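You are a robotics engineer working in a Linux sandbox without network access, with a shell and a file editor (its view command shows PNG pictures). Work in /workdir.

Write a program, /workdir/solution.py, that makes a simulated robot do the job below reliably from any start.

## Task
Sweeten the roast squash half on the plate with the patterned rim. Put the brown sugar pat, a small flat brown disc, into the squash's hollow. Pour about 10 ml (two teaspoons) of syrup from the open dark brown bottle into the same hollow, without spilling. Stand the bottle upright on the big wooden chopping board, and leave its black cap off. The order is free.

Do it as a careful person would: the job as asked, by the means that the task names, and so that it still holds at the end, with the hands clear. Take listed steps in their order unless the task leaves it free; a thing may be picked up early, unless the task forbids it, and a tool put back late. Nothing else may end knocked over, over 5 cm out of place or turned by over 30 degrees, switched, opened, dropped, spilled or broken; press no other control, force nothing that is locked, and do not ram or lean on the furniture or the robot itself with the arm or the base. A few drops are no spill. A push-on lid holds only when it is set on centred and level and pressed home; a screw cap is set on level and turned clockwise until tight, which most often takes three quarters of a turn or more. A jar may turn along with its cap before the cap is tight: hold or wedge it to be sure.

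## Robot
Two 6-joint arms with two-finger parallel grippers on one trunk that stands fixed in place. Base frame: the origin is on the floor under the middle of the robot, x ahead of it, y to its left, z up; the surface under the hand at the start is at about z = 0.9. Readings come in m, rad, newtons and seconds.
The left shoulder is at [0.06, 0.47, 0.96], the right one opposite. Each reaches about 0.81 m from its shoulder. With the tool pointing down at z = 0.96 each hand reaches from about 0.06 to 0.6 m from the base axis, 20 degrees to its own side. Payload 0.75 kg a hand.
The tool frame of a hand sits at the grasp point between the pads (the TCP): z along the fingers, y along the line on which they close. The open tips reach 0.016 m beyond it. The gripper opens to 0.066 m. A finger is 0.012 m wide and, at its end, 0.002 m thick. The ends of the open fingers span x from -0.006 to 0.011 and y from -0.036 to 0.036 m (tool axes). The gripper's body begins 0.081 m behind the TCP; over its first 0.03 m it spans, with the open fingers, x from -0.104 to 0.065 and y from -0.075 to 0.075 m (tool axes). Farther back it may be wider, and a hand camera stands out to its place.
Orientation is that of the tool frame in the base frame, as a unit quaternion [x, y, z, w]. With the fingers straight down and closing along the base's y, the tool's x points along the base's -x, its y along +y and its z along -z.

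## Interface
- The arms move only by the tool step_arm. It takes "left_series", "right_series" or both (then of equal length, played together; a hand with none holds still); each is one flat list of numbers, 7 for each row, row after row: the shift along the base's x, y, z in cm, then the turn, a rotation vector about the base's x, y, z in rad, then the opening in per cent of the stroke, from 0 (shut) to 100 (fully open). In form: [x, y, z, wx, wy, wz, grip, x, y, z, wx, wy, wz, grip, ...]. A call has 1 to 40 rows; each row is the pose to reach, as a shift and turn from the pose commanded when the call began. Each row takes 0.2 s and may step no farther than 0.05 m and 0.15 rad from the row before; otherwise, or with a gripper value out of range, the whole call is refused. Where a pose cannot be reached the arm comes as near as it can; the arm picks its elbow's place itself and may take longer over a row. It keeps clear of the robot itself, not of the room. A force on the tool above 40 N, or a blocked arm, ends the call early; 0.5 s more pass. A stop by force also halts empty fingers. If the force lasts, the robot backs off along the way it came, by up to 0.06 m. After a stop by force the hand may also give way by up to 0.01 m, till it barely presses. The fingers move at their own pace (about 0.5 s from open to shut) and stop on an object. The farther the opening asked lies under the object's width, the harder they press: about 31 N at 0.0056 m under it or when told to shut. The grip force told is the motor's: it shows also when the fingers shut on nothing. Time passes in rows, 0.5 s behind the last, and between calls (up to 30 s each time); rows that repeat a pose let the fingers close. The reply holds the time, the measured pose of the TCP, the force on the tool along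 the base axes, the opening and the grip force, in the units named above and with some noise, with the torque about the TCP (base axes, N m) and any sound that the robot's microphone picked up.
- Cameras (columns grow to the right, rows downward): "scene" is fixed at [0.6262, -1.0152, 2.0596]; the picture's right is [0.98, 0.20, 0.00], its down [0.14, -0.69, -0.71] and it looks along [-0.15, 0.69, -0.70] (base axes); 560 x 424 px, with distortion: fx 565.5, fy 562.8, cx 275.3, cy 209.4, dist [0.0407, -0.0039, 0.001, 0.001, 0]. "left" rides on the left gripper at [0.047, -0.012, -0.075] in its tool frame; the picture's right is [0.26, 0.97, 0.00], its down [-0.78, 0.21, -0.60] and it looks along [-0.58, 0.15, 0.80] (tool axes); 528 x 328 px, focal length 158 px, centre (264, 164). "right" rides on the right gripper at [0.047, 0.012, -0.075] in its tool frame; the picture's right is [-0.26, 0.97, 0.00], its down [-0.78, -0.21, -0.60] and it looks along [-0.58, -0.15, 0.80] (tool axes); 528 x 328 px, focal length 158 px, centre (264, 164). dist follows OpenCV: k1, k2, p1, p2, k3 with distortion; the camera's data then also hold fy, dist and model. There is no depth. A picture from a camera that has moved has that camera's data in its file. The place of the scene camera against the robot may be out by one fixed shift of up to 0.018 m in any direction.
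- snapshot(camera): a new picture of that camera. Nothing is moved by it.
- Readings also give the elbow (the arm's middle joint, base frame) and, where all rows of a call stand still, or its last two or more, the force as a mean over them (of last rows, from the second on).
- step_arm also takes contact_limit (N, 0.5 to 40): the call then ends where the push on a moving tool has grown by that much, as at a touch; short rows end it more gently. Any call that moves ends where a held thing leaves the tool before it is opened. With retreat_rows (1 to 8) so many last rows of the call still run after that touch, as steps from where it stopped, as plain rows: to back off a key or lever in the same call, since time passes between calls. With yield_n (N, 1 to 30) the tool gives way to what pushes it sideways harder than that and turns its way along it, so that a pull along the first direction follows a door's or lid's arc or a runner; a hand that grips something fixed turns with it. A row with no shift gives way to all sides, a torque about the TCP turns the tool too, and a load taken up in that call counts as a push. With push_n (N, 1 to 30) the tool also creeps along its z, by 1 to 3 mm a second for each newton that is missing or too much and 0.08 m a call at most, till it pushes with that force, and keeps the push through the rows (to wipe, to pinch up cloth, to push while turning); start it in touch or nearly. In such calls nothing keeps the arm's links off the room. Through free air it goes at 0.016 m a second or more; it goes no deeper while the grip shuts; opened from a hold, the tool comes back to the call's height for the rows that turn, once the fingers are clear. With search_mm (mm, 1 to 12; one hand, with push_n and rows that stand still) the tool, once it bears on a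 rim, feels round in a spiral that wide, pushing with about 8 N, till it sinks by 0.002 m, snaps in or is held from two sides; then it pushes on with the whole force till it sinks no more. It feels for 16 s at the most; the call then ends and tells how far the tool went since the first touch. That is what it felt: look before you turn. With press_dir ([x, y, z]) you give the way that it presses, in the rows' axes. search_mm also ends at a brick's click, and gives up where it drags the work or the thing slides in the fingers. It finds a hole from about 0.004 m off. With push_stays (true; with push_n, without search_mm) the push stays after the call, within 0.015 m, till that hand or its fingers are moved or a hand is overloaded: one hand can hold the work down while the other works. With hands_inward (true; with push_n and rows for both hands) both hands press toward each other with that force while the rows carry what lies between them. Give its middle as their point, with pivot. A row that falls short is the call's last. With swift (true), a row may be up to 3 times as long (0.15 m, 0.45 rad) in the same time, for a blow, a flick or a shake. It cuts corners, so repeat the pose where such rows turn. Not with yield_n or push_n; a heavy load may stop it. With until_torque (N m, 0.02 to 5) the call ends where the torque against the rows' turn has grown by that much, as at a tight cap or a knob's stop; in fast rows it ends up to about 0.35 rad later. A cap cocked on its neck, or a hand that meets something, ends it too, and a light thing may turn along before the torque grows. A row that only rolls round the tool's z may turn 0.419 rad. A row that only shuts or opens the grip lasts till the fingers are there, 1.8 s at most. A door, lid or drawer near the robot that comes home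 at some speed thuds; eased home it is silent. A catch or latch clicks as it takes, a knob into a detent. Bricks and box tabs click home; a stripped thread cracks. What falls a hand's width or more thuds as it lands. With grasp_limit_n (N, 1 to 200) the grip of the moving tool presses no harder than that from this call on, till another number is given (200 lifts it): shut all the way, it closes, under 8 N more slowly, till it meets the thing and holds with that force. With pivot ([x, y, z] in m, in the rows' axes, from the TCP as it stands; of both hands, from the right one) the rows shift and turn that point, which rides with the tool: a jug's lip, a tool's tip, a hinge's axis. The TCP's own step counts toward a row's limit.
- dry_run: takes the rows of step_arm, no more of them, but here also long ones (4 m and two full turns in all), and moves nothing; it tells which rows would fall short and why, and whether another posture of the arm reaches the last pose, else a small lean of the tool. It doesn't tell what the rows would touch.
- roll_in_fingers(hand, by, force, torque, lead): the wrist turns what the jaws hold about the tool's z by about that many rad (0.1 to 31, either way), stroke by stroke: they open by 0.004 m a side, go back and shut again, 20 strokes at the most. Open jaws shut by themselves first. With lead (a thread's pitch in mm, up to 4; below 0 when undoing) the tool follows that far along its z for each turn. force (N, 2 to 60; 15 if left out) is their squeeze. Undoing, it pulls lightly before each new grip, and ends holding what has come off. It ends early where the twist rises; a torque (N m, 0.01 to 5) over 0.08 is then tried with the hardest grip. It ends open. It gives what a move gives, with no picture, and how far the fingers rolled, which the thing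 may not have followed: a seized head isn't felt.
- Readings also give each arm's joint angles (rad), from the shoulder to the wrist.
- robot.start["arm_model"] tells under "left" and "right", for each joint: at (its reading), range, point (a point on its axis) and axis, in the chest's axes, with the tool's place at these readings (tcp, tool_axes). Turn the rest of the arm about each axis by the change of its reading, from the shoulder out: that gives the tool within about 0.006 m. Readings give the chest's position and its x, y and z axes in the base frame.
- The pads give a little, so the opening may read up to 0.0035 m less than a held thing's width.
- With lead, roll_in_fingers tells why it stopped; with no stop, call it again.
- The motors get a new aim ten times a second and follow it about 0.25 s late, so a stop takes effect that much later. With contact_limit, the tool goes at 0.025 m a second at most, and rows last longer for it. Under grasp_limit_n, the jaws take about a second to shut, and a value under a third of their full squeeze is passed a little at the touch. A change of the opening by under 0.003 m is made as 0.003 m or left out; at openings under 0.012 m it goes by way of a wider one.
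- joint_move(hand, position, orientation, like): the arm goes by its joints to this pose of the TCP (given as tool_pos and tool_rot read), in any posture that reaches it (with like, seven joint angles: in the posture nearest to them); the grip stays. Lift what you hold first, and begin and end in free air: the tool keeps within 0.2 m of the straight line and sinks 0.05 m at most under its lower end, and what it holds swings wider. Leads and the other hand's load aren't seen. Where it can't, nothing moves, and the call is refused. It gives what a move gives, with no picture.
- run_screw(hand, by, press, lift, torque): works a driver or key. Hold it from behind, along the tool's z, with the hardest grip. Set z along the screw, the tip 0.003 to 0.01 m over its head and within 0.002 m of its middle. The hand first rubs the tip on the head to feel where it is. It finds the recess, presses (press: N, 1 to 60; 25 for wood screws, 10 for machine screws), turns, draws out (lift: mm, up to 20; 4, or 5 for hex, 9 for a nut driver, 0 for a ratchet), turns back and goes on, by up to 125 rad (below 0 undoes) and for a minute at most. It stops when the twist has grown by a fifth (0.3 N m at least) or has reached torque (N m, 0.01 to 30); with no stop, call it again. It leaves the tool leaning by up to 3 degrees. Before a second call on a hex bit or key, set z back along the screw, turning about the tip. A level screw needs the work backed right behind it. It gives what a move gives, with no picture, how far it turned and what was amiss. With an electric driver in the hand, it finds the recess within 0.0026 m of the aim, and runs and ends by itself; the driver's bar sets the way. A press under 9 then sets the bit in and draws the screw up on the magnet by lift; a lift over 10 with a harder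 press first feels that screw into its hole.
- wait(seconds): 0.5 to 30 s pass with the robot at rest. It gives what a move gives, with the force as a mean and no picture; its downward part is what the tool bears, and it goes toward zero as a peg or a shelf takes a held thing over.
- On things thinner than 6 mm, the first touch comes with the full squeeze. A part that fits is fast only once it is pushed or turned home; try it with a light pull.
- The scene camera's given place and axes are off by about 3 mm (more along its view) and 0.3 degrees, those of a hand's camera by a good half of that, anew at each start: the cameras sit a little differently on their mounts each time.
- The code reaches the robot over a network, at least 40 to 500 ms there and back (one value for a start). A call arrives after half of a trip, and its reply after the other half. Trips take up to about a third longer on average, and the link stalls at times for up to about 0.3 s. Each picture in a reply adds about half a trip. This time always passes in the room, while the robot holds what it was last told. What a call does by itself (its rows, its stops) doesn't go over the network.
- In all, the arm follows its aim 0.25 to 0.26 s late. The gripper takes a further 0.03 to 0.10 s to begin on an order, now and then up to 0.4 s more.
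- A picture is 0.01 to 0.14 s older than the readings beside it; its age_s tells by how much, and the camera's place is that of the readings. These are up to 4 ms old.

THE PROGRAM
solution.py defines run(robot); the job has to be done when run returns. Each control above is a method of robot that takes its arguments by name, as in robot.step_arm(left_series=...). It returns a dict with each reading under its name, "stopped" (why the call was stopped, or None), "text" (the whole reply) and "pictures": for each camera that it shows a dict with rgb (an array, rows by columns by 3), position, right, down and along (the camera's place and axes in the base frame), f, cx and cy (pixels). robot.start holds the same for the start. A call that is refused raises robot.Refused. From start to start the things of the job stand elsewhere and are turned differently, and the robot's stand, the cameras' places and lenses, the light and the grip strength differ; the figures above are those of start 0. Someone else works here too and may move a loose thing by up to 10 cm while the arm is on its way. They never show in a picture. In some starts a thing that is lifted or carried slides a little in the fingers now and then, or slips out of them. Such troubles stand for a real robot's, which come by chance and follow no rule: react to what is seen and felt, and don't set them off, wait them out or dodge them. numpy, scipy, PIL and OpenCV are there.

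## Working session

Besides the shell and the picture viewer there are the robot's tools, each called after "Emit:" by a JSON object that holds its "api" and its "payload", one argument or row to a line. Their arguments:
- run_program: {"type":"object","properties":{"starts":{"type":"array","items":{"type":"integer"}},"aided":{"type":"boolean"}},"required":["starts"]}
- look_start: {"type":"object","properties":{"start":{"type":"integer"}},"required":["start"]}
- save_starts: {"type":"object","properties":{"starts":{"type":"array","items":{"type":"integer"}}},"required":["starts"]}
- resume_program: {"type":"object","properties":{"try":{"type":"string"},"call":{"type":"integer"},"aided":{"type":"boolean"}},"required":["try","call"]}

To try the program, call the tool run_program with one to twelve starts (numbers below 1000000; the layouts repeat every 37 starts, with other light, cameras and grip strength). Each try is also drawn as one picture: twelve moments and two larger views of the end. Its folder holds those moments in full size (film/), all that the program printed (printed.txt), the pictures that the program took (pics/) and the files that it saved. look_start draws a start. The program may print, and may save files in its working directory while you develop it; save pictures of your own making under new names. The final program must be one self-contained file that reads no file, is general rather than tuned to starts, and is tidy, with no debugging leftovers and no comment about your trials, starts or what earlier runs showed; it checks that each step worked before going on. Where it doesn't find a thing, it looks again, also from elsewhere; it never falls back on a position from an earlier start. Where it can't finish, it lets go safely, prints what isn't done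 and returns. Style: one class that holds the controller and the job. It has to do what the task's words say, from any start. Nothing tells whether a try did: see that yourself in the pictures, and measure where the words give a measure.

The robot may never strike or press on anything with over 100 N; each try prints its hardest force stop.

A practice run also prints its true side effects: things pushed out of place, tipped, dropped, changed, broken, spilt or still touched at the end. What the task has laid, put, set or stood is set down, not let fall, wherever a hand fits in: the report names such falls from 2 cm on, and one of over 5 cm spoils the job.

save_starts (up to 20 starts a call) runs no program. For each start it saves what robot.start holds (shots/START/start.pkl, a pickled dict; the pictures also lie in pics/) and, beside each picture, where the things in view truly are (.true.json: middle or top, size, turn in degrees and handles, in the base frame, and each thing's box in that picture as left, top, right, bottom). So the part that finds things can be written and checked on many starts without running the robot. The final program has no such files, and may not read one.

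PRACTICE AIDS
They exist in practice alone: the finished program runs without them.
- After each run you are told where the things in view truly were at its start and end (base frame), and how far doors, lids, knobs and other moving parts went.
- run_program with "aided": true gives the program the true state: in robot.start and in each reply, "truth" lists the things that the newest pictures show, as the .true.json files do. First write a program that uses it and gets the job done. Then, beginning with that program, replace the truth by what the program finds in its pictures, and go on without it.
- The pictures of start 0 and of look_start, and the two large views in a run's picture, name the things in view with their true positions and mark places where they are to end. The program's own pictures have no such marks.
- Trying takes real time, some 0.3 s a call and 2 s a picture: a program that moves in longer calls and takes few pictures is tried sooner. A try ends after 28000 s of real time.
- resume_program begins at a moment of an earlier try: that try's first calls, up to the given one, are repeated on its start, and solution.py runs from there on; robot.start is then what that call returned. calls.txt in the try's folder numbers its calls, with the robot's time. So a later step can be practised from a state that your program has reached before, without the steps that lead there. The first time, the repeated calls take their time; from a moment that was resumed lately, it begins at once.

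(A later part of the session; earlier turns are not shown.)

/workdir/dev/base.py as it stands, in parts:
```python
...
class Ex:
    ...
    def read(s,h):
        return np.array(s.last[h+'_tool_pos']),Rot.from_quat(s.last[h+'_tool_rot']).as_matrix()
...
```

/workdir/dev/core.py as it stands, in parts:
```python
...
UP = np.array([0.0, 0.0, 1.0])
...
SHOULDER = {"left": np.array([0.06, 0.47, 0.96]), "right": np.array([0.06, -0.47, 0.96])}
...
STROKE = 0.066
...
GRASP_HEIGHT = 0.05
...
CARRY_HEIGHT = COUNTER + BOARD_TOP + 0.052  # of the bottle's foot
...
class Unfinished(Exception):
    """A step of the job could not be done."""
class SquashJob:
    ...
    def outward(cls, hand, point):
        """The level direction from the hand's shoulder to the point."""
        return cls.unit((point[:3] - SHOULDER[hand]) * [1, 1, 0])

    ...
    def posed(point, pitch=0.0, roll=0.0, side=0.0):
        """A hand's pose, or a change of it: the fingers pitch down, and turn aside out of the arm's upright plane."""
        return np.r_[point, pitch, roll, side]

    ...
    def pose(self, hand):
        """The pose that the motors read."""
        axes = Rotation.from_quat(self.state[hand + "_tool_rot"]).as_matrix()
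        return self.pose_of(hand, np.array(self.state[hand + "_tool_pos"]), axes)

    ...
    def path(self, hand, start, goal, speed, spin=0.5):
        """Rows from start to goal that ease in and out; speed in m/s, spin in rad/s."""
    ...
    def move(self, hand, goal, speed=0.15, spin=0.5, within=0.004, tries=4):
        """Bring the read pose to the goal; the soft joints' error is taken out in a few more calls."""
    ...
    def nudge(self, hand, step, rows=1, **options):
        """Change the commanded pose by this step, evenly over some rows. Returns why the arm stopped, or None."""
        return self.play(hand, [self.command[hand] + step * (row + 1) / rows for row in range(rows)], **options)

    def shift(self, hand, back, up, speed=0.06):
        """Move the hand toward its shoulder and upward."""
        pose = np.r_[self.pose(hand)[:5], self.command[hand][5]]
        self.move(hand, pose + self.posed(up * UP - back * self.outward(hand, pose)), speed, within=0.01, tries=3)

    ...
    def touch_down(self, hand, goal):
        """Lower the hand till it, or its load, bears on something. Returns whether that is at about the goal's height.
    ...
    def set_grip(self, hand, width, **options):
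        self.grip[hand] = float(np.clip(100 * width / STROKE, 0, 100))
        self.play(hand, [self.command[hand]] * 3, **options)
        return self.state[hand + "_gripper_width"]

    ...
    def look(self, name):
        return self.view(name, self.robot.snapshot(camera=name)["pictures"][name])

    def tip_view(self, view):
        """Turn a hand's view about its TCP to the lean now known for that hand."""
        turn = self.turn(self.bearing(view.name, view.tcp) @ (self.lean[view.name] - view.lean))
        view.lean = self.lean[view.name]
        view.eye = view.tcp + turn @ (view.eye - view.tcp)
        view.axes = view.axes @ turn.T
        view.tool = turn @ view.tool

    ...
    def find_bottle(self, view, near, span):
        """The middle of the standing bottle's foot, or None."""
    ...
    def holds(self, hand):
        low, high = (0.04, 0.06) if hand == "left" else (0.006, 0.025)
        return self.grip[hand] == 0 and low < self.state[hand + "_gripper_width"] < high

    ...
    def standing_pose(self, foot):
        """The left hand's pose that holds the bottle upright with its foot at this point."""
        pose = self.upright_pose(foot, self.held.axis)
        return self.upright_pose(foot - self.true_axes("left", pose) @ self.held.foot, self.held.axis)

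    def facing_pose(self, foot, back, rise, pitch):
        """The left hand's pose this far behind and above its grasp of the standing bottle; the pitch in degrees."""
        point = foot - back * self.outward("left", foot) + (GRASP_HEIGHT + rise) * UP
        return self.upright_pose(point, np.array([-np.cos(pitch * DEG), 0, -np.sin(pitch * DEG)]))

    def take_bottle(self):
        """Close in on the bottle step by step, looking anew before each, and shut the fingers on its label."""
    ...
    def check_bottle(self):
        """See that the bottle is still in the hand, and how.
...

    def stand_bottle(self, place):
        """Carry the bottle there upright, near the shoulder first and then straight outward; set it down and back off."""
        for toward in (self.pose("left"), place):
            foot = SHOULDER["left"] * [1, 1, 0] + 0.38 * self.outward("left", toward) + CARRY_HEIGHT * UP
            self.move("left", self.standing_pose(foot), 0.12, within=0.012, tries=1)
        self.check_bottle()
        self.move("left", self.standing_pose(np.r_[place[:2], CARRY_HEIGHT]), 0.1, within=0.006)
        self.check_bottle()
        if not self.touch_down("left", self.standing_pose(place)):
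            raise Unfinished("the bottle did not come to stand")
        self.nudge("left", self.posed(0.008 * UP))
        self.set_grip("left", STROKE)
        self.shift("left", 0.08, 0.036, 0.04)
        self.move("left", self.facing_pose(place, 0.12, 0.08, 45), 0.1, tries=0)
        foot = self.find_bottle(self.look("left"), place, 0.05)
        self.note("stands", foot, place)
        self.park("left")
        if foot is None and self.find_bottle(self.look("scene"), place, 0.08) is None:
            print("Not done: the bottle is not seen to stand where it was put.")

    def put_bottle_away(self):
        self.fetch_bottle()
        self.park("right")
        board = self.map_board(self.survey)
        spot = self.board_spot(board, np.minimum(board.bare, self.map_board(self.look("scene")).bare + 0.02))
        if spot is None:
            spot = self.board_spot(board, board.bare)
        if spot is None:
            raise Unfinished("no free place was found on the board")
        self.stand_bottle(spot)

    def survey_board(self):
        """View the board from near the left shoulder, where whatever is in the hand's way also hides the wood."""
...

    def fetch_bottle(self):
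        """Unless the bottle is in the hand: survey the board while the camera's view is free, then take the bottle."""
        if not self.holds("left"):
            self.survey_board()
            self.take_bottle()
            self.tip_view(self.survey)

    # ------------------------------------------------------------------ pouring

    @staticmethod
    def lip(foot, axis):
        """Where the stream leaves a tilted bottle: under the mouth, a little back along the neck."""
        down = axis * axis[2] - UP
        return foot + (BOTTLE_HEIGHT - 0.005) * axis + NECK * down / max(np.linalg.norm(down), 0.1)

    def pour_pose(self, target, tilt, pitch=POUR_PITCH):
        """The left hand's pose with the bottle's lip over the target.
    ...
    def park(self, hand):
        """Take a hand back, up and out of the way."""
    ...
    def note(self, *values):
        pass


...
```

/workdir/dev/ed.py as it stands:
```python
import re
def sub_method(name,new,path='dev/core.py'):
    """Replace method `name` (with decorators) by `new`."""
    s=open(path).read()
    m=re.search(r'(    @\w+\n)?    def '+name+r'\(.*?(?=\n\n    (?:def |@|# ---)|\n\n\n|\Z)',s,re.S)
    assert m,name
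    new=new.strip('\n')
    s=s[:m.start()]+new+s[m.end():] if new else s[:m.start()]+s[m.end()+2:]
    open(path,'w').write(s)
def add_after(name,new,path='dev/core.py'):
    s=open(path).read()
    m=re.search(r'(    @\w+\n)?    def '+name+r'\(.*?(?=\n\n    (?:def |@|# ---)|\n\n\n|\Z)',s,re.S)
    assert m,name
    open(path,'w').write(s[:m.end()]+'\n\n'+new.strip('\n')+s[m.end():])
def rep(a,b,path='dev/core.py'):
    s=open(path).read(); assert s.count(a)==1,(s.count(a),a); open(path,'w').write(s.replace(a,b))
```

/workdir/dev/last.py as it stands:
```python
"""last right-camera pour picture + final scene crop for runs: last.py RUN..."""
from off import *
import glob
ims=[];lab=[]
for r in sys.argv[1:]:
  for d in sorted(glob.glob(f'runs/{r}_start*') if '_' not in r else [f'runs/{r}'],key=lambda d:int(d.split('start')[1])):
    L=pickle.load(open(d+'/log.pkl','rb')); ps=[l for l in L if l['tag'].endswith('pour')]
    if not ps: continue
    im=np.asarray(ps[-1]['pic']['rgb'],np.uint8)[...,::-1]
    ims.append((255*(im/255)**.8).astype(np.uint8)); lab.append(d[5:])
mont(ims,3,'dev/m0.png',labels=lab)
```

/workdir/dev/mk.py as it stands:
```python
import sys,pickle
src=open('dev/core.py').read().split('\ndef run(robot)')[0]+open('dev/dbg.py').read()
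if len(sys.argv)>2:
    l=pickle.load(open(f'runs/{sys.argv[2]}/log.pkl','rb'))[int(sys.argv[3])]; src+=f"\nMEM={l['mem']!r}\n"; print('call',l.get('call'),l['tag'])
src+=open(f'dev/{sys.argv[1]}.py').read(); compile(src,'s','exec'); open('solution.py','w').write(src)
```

```bash
cd /workdir; python3 dev/rp.py 055; python3 dev/last.py 055
```

```text
== runs/055_start41 
  pour 88.1:1.2 89.1:3.4 89.6:5.3 90.2:7.3 90.7:9.9 | noise [-0.08] => ['9.8981']
  shut ['0.0168 6.0'] patspot ['1.9849'] spot ['[0.708 0.422 0.938] 0.1064 0.18 0.6498'] stands ['[0.7143 0.4258 0.943 ] [0.708 0.422 0.938]']
  lip-hollow [ -1.  -4. 129.] tilt 79 79.2 lean [4.1 0.7 0. ] aim ['[ 0.0128 -0.0159 -0.0006', '[ 0.0056 -0.0138 -0.0012']
  down 22 [ 0.0003 -0.0003 0.0033 -0.0277 -0.0052 0.0026] 0.012 [5.0, -1.3, 8.2] 8
  pat [([-2, 8, 45], 1), ([0, -2, 46], 0), ([-2, -1, 8], 0), ([-1, -2, 4], 0), ([-1, -2, 4], 0)] held ['0.0015 0.0002 0.9286 13'] straddle 1
  maxforce [(25, '80l'), (29, '102l')] stops []
== runs/055_start74 
  pour 91.1:2.3 91.6:4.3 92.2:6.2 92.7:8.2 92.7:10.1 | noise [-0.32] => ['10.1471']
  shut ['0.0164 5.6'] patspot ['1.8026'] spot ['[0.712 0.47  0.938] 0.1111 0.184 0.652'] stands ['[0.7168 0.4726 0.9401] [0.712 0.47  0.938]']
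  lip-hollow [ -5.   3. 138.] tilt 80 81.1 lean [-1.8  0.4  0. ] aim ['[-0.0041 -0.0177 -0.0005', '[-0.0104 -0.0159 0.0034']
  down 22 [ 0.0015 -0.0001 0.0014 -0.0209 0.006 0.0039] 0.012 [5.8, -1.0, 8.7] 8
  pat [([-3, 6, 47], 1), ([-3, -2, 8], 0), ([-3, -1, 4], 0), ([-3, -1, 4], 0)] held ['0.0004 -0.0002 1.0 13'] straddle 3
  maxforce [(25, '144l'), (27, '142l')] stops []
== runs/055_start75 
  pour 88.0:1.4 88.7:2.8 89.6:5.1 90.0:6.9 90.7:9.6 | noise [-0.44] => ['9.6416']
  shut ['0.0186 3.6'] patspot ['1.7668'] spot ['[0.704 0.458 0.938] 0.1088 0.1792 0.6441'] stands ['[0.7094 0.4634 0.939 ] [0.704 0.458 0.938]']
  lip-hollow [ -2.  -2. 144.] tilt 79 78.7 lean [1.9 0.5 0. ] aim ['[ 0.0146 -0.0137 0.0021', '[ 0.0081 -0.0128 0.0058']
  down 22 [ 0.0019 0.0008 -0.0001 -0.0297 -0.0059 0.0016] 0.012 [9.0, 0.9, 10.5] 8
  pat [([-2, 7, 45], 2), ([-1, -4, 46], 1), ([-2, -4, 7], 0), ([-2, -4, 4], 0), ([-2, -4, 4], 0)] held ['0.0017 -0.0006 0.875 14'] straddle 4
  maxforce [(23, '20r'), (24, '148l')] stops []
== runs/055_start76 
  pour 91.3:0.8 92.6:2.9 93.1:4.7 93.8:6.5 94.4:8.8 | noise [-0.12] => ['8.7775']
  shut ['0.0164 6.1'] patspot ['1.9758'] spot ['[0.704 0.51  0.938] 0.1088 0.1808 0.6452'] stands ['[0.7083 0.5128 0.9375] [0.704 0.51  0.938]']
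  lip-hollow [ -1.   3. 131.] tilt 83 83.0 lean [-0.5  0.6  0. ] aim ['[-0.0034 -0.0064 0.0057', '[-0.0007 -0.0036 0.006 ']
  down 20 [ 0.0007 0.0008 -0.0009 -0.0259 0.0004 -0.0016] 0.012 [4.1, -0.5, 9.5] 8
  pat [([2, 3, 45], 2), ([-2, 1, 10], 4), ([-1, 1, 4], 0), ([-1, 1, 4], 0)] held ['0.0023 -0.0001 0.8667 13'] straddle 1
  maxforce [(22, '113l'), (23, '132l')] stops []
== runs/055_start77 
  pour 91.1:2.1 91.6:4.5 91.9:6.1 92.7:7.9 93.0:10.1 | noise [-0.23] => ['10.1943']
  shut ['0.0167 5.5'] patspot ['1.9389'] spot ['[0.688 0.254 0.938] 0.0479 0.1186 0.6641'] stands ['[0.6932 0.2564 0.9357] [0.688 0.254 0.938]']
  lip-hollow [ -1.  -1. 142.] tilt 81 80.9 lean [3.2 1.  0. ] aim ['[ 0.0203 0.0005 -0.0073', '[ 0.0114 -0.0012 -0.006 ']
  down 20 [-0.0014 0.0003 -0.001 -0.0292 0.0004 -0.0016] 0.012 [17.1, -5.4, 4.9] 8
  pat [([-1, 1, 50], 1), ([-2, -1, 8], 2), ([-1, -1, 4], 0), ([-1, -1, 4], 0)] held ['0.0032 -0.0001 1.0 15'] straddle 1
  maxforce [(29, '150l'), (29, '151l')] stops []
== runs/055_start80 
  pour 91.4:0.7 92.6:2.3 93.4:4.1 94.1:6.1 94.6:8.6 93.9:9.7 | noise [-0.09] => ['10.1443']
  shut ['0.0165 3.9'] patspot ['1.9322'] spot ['[0.608 0.582 0.938] 0.044 0.1099 0.5593'] stands ['[0.6112 0.581  0.9484] [0.608 0.582 0.938]']
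  lip-hollow [ -2.   4. 135.] tilt 82 82.4 lean [ 1.  -2.2  0. ] aim ['[-0.0202 -0.0002 -0.0089', '[-0.0175 0.0042 -0.0105']
  down 16 [ 0.0009 -0.0009 0.0107 -0.0262 0.0042 -0.0036] 0.012 [1.2, 0.9, 10.9] 8
  pat [([3, -1, 49], 1), ([-1, 2, 12], 1), ([-1, 2, 4], 0), ([-1, 2, 4], 0)] held ['0.0014 0.0005 1.0 12'] straddle 1
  maxforce [(22, '66l'), (23, '65l')] stops []
== runs/055_start81 
  pour 89.8:1.1 90.7:3.8 90.9:5.5 91.6:7.4 92.2:9.7 | noise [-0.25] => ['9.7298']
  shut ['0.0194 2.8'] patspot ['1.8916'] spot ['[0.724 0.654 0.938] 0.096 0.1678 0.689'] stands ['[0.7284 0.6528 0.9417] [0.724 0.654 0.938]']
  lip-hollow [  2.   6. 138.] tilt 80 80.6 lean [ 0.6 -1.   0. ] aim ['[-0.0004 0.0027 -0.0072', '[ 0.0027 0.0082 -0.0073']
  down 20 [ 0.0012 0.0007 0.0035 -0.0186 0.0031 -0.0043] 0.012 [9.0, 1.8, 9.2] 8
  pat [([0, -2, 11], 2), ([0, -2, 4], 0), ([0, -2, 4], 0)] held ['0.0026 -0.0011 1.0 19'] straddle 1
  maxforce [(29, '139l'), (31, '137l')] stops []
== runs/055_start82 
  pour 91.4:2.5 91.7:4.2 92.4:6.0 93.1:8.5 92.6:9.0 | noise [-0.31] => ['9.0201']
  shut ['0.0172 5.9'] patspot ['1.9065'] spot ['[0.692 0.506 0.938] 0.104 0.1752 0.633'] stands ['[0.6968 0.5122 0.9337] [0.692 0.506 0.938]']
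  lip-hollow [  1.  -6. 140.] tilt 81 80.9 lean [5.9 2.5 0. ] aim ['[ 0.0172 0.0088 -0.006 ', '[ 0.0153 0.0146 -0.0025']
  down 23 [ 0.0016 0.0002 -0.0044 -0.0195 -0.0003 0.001 ] 0.012 [5.9, 0.3, 9.1] 8
  pat [([5, -8, 45], 1), ([1, 0, 47], 3), ([-1, 0, 10], 3), ([-1, -1, 4], 0), ([-1, -1, 4], 0)] held ['0.0026 -0.0005 1.0 16'] straddle 1
  maxforce [(23, '17r'), (24, '149l')] stops []
```

View /workdir/dev/m0.png

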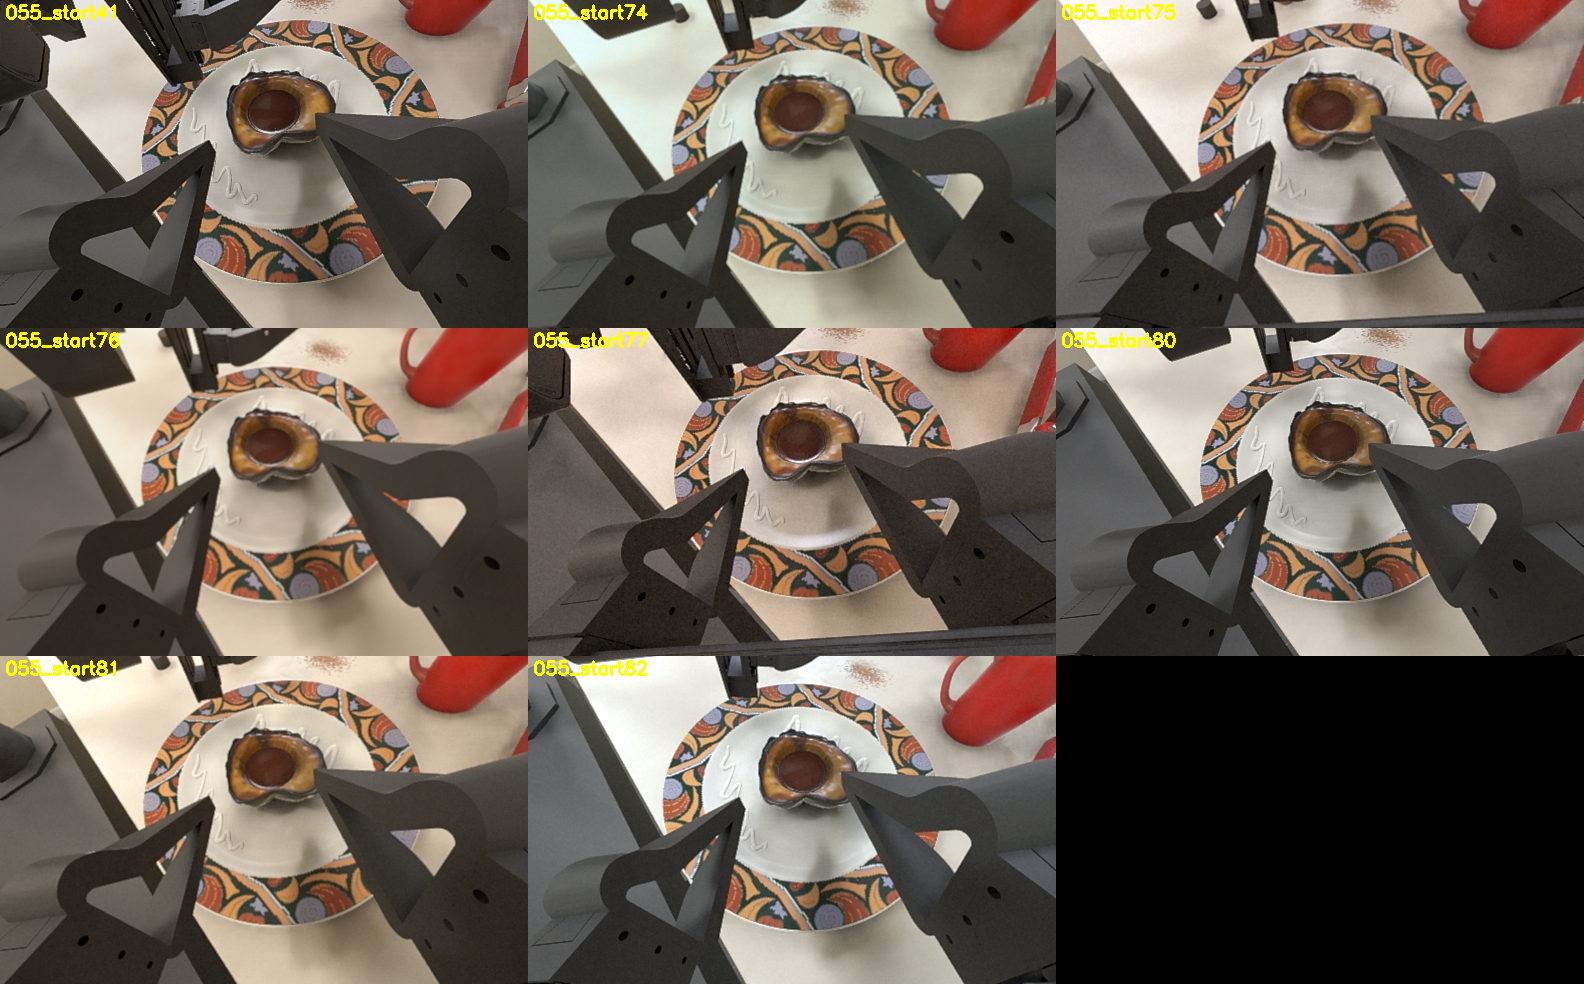

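```bash
cd /workdir; for s in 76 77 74 75 41 80; do echo == $s; grep held runs/055_start$s/notes.txt | grep -v heldpat | awk '{$1="";$2="";print}' | cut -c1-110 | awk 'NR<=4 || NR%5==0'; done
```

```text
== 76
  p20] held 0.7812 125 [ 0.068 -0.0002 0.0315] [-0.857 0.0049 -0.5152]
  p22] held 0.7875 126 [ 0.0685 -0.0004 0.0312] [-0.8616 0.0077 -0.5074]
  p23] held 0.7875 126 [ 0.0685 -0.0004 0.0312] [-0.8621 0.0079 -0.5065]
  p25] held 0.7875 126 [ 0.0685 -0.0004 0.0311] [-0.8625 0.0075 -0.506 ]
  p27] held 0.7937 127 [ 0.0685 -0.0004 0.0311] [-0.8625 0.007 -0.506 ]
  p37] held 0.7625 122 [ 0.0686 -0.0004 0.031 ] [-0.8637 0.0076 -0.5039]
  p47] held 0.7937 127 [ 0.0687 -0.0004 0.0309] [-0.8648 0.0087 -0.5019]
  p57] held 0.7875 126 [ 0.0712 -0.0009 0.0283] [-0.8888 0.0138 -0.4579]
== 77
  p21] held 0.6417 77 [0.0854 0.002 0.0444] [-0.8855 -0.0227 -0.464 ]
  p23] held 0.7094 83 [0.0857 0.0014 0.045 ] [-0.8629 -0.0147 -0.5052]
  p24] held 0.713 82 [0.0866 0.0011 0.0444] [-0.8706 -0.0119 -0.4918]
  p26] held 0.713 82 [0.0867 0.0011 0.0443] [-0.8714 -0.0112 -0.4903]
  p28] held 0.713 82 [0.0868 0.0011 0.0443] [-0.8723 -0.0112 -0.4888]
  p38] held 0.7105 81 [0.0869 0.0011 0.0443] [-0.8732 -0.0111 -0.4872]
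  p48] held 0.7105 81 [0.0868 0.001 0.0442] [-0.8727 -0.0109 -0.488 ]
  p58] held 0.7054 79 [ 0.0875 -0.0008 0.0439] [-0.8624 0.0114 -0.506 ]
== 74
  p22] held 0.775 124 [0.0471 0.0001 0.0253] [-0.8289 -0.0024 -0.5593]
  p24] held 0.775 124 [ 0.0482 -0. 0.0244] [-0.8417 -0.0007 -0.5399]
  p25] held 0.7875 126 [0.0503 0. 0.0254] [-0.8264 0.0027 -0.563 ]
  p27] held 0.7812 125 [ 0.0503 -0.0001 0.0254] [-0.8266 0.0037 -0.5628]
  p29] held 0.775 124 [ 0.0503 -0. 0.0254] [-0.826 0.0035 -0.5636]
  p39] held 0.7688 123 [ 0.0503 -0.0001 0.0254] [-0.8255 0.0038 -0.5644]
  p49] held 0.775 124 [0.0502 0.0001 0.0255] [-0.824 0.0018 -0.5665]
  p59] held 0.7812 125 [ 0.0502 -0. 0.0254] [-0.8242 0.0028 -0.5662]
== 75
  p26] held 0.7688 123 [0.0453 0.0001 0.02 ] [-0.8743 0.0068 -0.4853]
  p28] held 0.7688 123 [0.0455 0.0001 0.0199] [-0.8749 0.0063 -0.4843]
  p29] held 0.7625 122 [0.0454 0.0002 0.02 ] [-0.8735 0.0051 -0.4867]
  p31] held 0.7625 122 [0.0454 0.0001 0.0201] [-0.8732 0.0058 -0.4873]
  p33] held 0.7688 123 [0.0454 0.0001 0.0201] [-0.8729 0.006 -0.4878]
  p43] held 0.7562 121 [0.0472 0.001 0.0181] [-0.8739 -0.017 -0.4858]
  p53] held 0.7562 121 [0.0473 0.0011 0.018 ] [-0.8749 -0.019 -0.484 ]
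  p64] held 0.7562 121 [0.0475 0.0011 0.0179] [-0.8753 -0.0197 -0.4832]
== 41
  p22] held 0.7875 126 [0.0715 0.0001 0.0333] [-0.8683 0.0007 -0.496 ]
  p24] held 0.7708 111 [0.0777 0.001 0.0324] [-0.8882 -0.0097 -0.4594]
  p25] held 0.75 108 [0.077 0.0011 0.0329] [-0.8792 -0.0126 -0.4763]
  p27] held 0.7431 107 [0.0771 0.0011 0.0329] [-0.8795 -0.0134 -0.4757]
  p29] held 0.75 108 [0.0771 0.0011 0.0328] [-0.8797 -0.0134 -0.4753]
  p39] held 0.7168 81 [ 0.0915 -0.0011 0.0259] [-0.9421 0.0152 -0.3349]
  p49] held 0.7257 82 [ 0.0913 -0.0011 0.026 ] [-0.9408 0.0149 -0.3385]
  p60] held 0.7117 79 [ 0.0941 -0.0006 0.0236] [-0.9527 0.0078 -0.3037]
== 80
  p20] held 0.775 124 [ 0.0471 -0.0002 0.0212] [-0.8658 0.0019 -0.5003]
  p22] held 0.7812 125 [ 0.0471 -0.0003 0.0212] [-0.8659 0.0029 -0.5002]
  p23] held 0.775 124 [ 0.0472 -0.0003 0.0211] [-0.8664 0.0032 -0.4993]
  p25] held 0.7688 123 [ 0.0472 -0.0003 0.0212] [-0.8656 0.0027 -0.5007]
  p27] held 0.775 124 [ 0.0472 -0.0003 0.0212] [-0.8656 0.0033 -0.5006]
  p37] held 0.7812 125 [ 0.0471 -0.0003 0.0212] [-0.8653 0.0029 -0.5012]
  p47] held 0.7562 121 [ 0.0471 -0.0003 0.0213] [-0.8639 0.0042 -0.5035]
  p57] held 0.7625 122 [ 0.0471 -0.0002 0.0213] [-0.8639 0.0025 -0.5035]
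```

View /workdir/runs/055_start80/film.png

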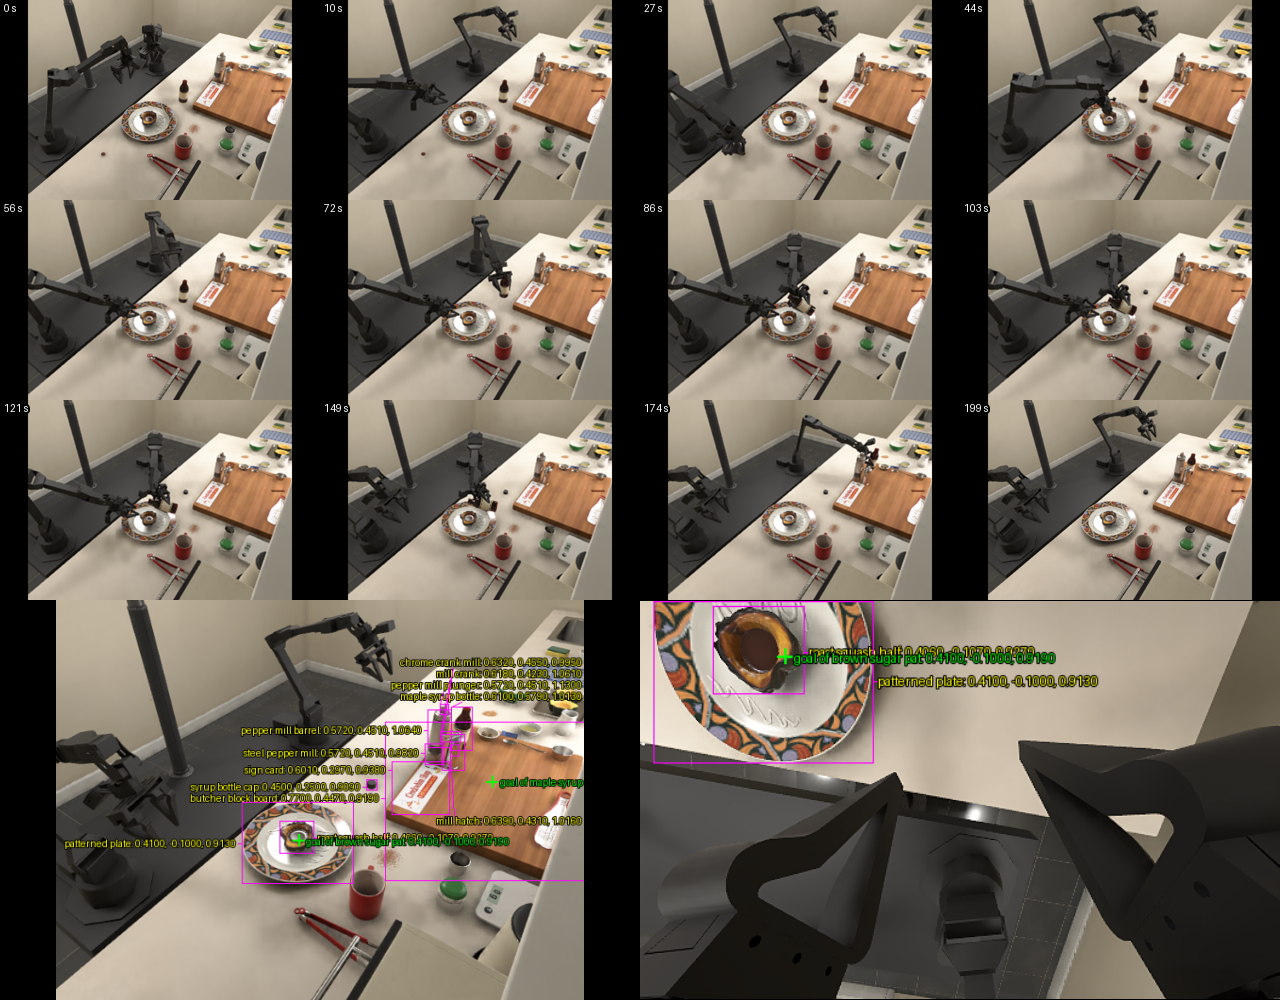

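```bash
cd /workdir; cat > dev/sl.py <<'EOF'
import glob,re,numpy as np
np.set_printoptions(suppress=True,precision=1,linewidth=200)
n=0
for d in sorted(glob.glob('runs/0[45]*_start*')):
    try: N=open(d+'/notes.txt').read().splitlines()
    except: continue
    H=[]
    for l in N:
        m=re.match(r'\[([\d.]+) c(\d+) p\d+\] held ([\d.]+) (\d+) \[(.*?)\] \[(.*?)\]',l)
        if m and float(m.group(3))>0.5:
            f=np.array(m.group(5).split(),float); a=np.array(m.group(6).split(),float)
            h=-f@a; dep=(f+h*a)@np.array([a[2],0,-a[0]])
            H.append((float(m.group(1)),h*1000,dep*1000,np.degrees(np.arctan2(-a[2],-a[0]))))
    if not H: continue
    n+=1
    H=np.array(H); ch=[0]+[i for i in range(1,len(H)) if np.abs(H[i,1:3]-H[i-1,1:3]).max()>2.5]
    if len(ch)>1 or H[0,1]>60: print(d[5:],' | '.join('%.0fs h%.0f d%.0f a%.0f'%tuple(H[i]) for i in ch))
print(n)
EOF
python3 dev/sl.py
```

```text
041_start38 122s h86 d-10 a28
041_start39 75s h49 d-8 a28 | 159s h50 d-10 a27 | 182s h57 d-15 a31
041_start40 91s h49 d-4 a30 | 99s h51 d-7 a29
041_start41 106s h50 d-6 a30 | 152s h53 d-12 a31 | 174s h56 d-16 a31 | 223s h59 d-19 a29
052_start41 87s h52 d-9 a28 | 96s h55 d-11 a31 | 213s h60 d-16 a32
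052_start45 86s h52 d-6 a26 | 95s h58 d-6 a28 | 211s h61 d-12 a30
053_start49 101s h49 d-5 a29 | 187s h50 d-8 a27
053_start53 100s h50 d-7 a28 | 115s h52 d-10 a29 | 122s h55 d-13 a32
054_start74 128s h51 d-5 a30 | 236s h52 d-11 a31 | 274s h55 d-13 a32
054_start75 111s h49 d-5 a29 | 120s h52 d-11 a29 | 240s h65 d-19 a24
054_start76 111s h78 d-11 a30 | 210s h79 d-17 a31
054_start77 151s h53 d-10 a27 | 193s h57 d-14 a33 | 204s h60 d-18 a32
054_start78 143s h50 d-6 a28 | 210s h50 d-9 a28
055_start41 88s h79 d-7 a30 | 99s h84 d-7 a27 | 127s h89 d-7 a22 | 130s h95 d-6 a20
055_start75 95s h49 d-4 a29 | 207s h57 d-14 a35
055_start76 74s h75 d-8 a31 | 176s h81 d-7 a25
055_start77 97s h96 d-0 a28 | 109s h97 d-4 a30 | 187s h98 d-6 a30 | 223s h96 d-9 a33
055_start81 81s h51 d-5 a30 | 110s h52 d-9 a30 | 133s h53 d-12 a28 | 189s h58 d-15 a30
055_start82 102s h49 d-6 a28 | 110s h54 d-7 a27 | 126s h61 d-7 a23 | 133s h65 d-7 a22
41
```

```bash
cd /workdir; cat > dev/e36.py <<'EOF'
import sys; sys.path.insert(0,'dev')
from ed import *
sub_method('stand_bottle','''
    def set_bottle_down(self, place, height):
        """Bring the bottle upright to this height over the place, lower it till it stands, let go and back off."""
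        self.move("left", self.standing_pose(place + height * UP), 0.1, within=0.006)
        self.check_bottle()
        if not self.touch_down("left", self.standing_pose(place)):
            raise Unfinished("the bottle did not come to stand")
        self.nudge("left", self.posed(0.008 * UP))
        self.set_grip("left", STROKE)
        self.shift("left", 0.08, 0.036, 0.04)

    def stand_bottle(self, place):
        """Carry the bottle there upright, near the shoulder first and then straight outward, and leave it standing."""
        for toward in (self.pose("left"), place):
            foot = SHOULDER["left"] * [1, 1, 0] + 0.38 * self.outward("left", toward) + CARRY_HEIGHT * UP
            self.move("left", self.standing_pose(foot), 0.12, within=0.012, tries=1)
        self.check_bottle()
        self.set_bottle_down(place, CARRY_HEIGHT - place[2])
        self.move("left", self.facing_pose(place, 0.12, 0.08, 45), 0.1, tries=0)
        foot = self.find_bottle(self.look("left"), place, 0.05)
        self.note("stands", foot, place)
        self.park("left")
        if foot is None and self.find_bottle(self.look("scene"), place, 0.08) is None:
            print("Not done: the bottle is not seen to stand where it was put.")
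''')
sub_method('fetch_bottle','''
    def fetch_bottle(self):
        """Unless the bottle is in the hand: survey the board while the camera's view is free, then take the bottle.

        If it slides down as it is lifted, it is taken anew; the fingers would soon lose it at its shoulder."""
        if self.holds("left"):
            return
        self.survey_board()
        self.take_bottle()
        for _ in range(2):
            if -self.held.foot @ self.held.axis > GRASP_HEIGHT + 0.015:
                self.note("TROUBLE regrasp", -self.held.foot @ self.held.axis)
                self.set_bottle_down(self.origin["left"], 0.025)
                self.take_bottle()
        self.tip_view(self.survey)
''')
EOF
python3 dev/e36.py && python3 dev/mk.py full; grep -n "survey" dev/core.py
```

```text
73:        self.survey = None  # the left camera's view of the board
919:        board = self.map_board(self.survey)
927:    def survey_board(self):
931:            self.survey = self.look("left")
932:            board = self.map_board(self.survey)
937:        """Unless the bottle is in the hand: survey the board while the camera's view is free, then take the bottle.
942:        self.survey_board()
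949:        self.tip_view(self.survey)
```

```bash
cd /workdir; cat > dev/e37.py <<'EOF'
import sys; sys.path.insert(0,'dev')
from ed import *
rep('''        self.take_bottle()
        for _ in range(2):
''','''        self.take_bottle()
        self.tip_view(self.survey)
        for _ in range(2):
''')
rep('''                self.take_bottle()
        self.tip_view(self.survey)
''','''                self.take_bottle()
''')
EOF
python3 dev/e37.py && python3 dev/mk.py full; sed -n 934,952p dev/core.py
```

```text
                break

    def fetch_bottle(self):
        """Unless the bottle is in the hand: survey the board while the camera's view is free, then take the bottle.

        If it slides down as it is lifted, it is taken anew; the fingers would soon lose it at its shoulder."""
        if self.holds("left"):
            return
        self.survey_board()
        self.take_bottle()
        self.tip_view(self.survey)
        for _ in range(2):
            if -self.held.foot @ self.held.axis > GRASP_HEIGHT + 0.015:
                self.note("TROUBLE regrasp", -self.held.foot @ self.held.axis)
                self.set_bottle_down(self.origin["left"], 0.025)
                self.take_bottle()

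    # ------------------------------------------------------------------ pouring
```

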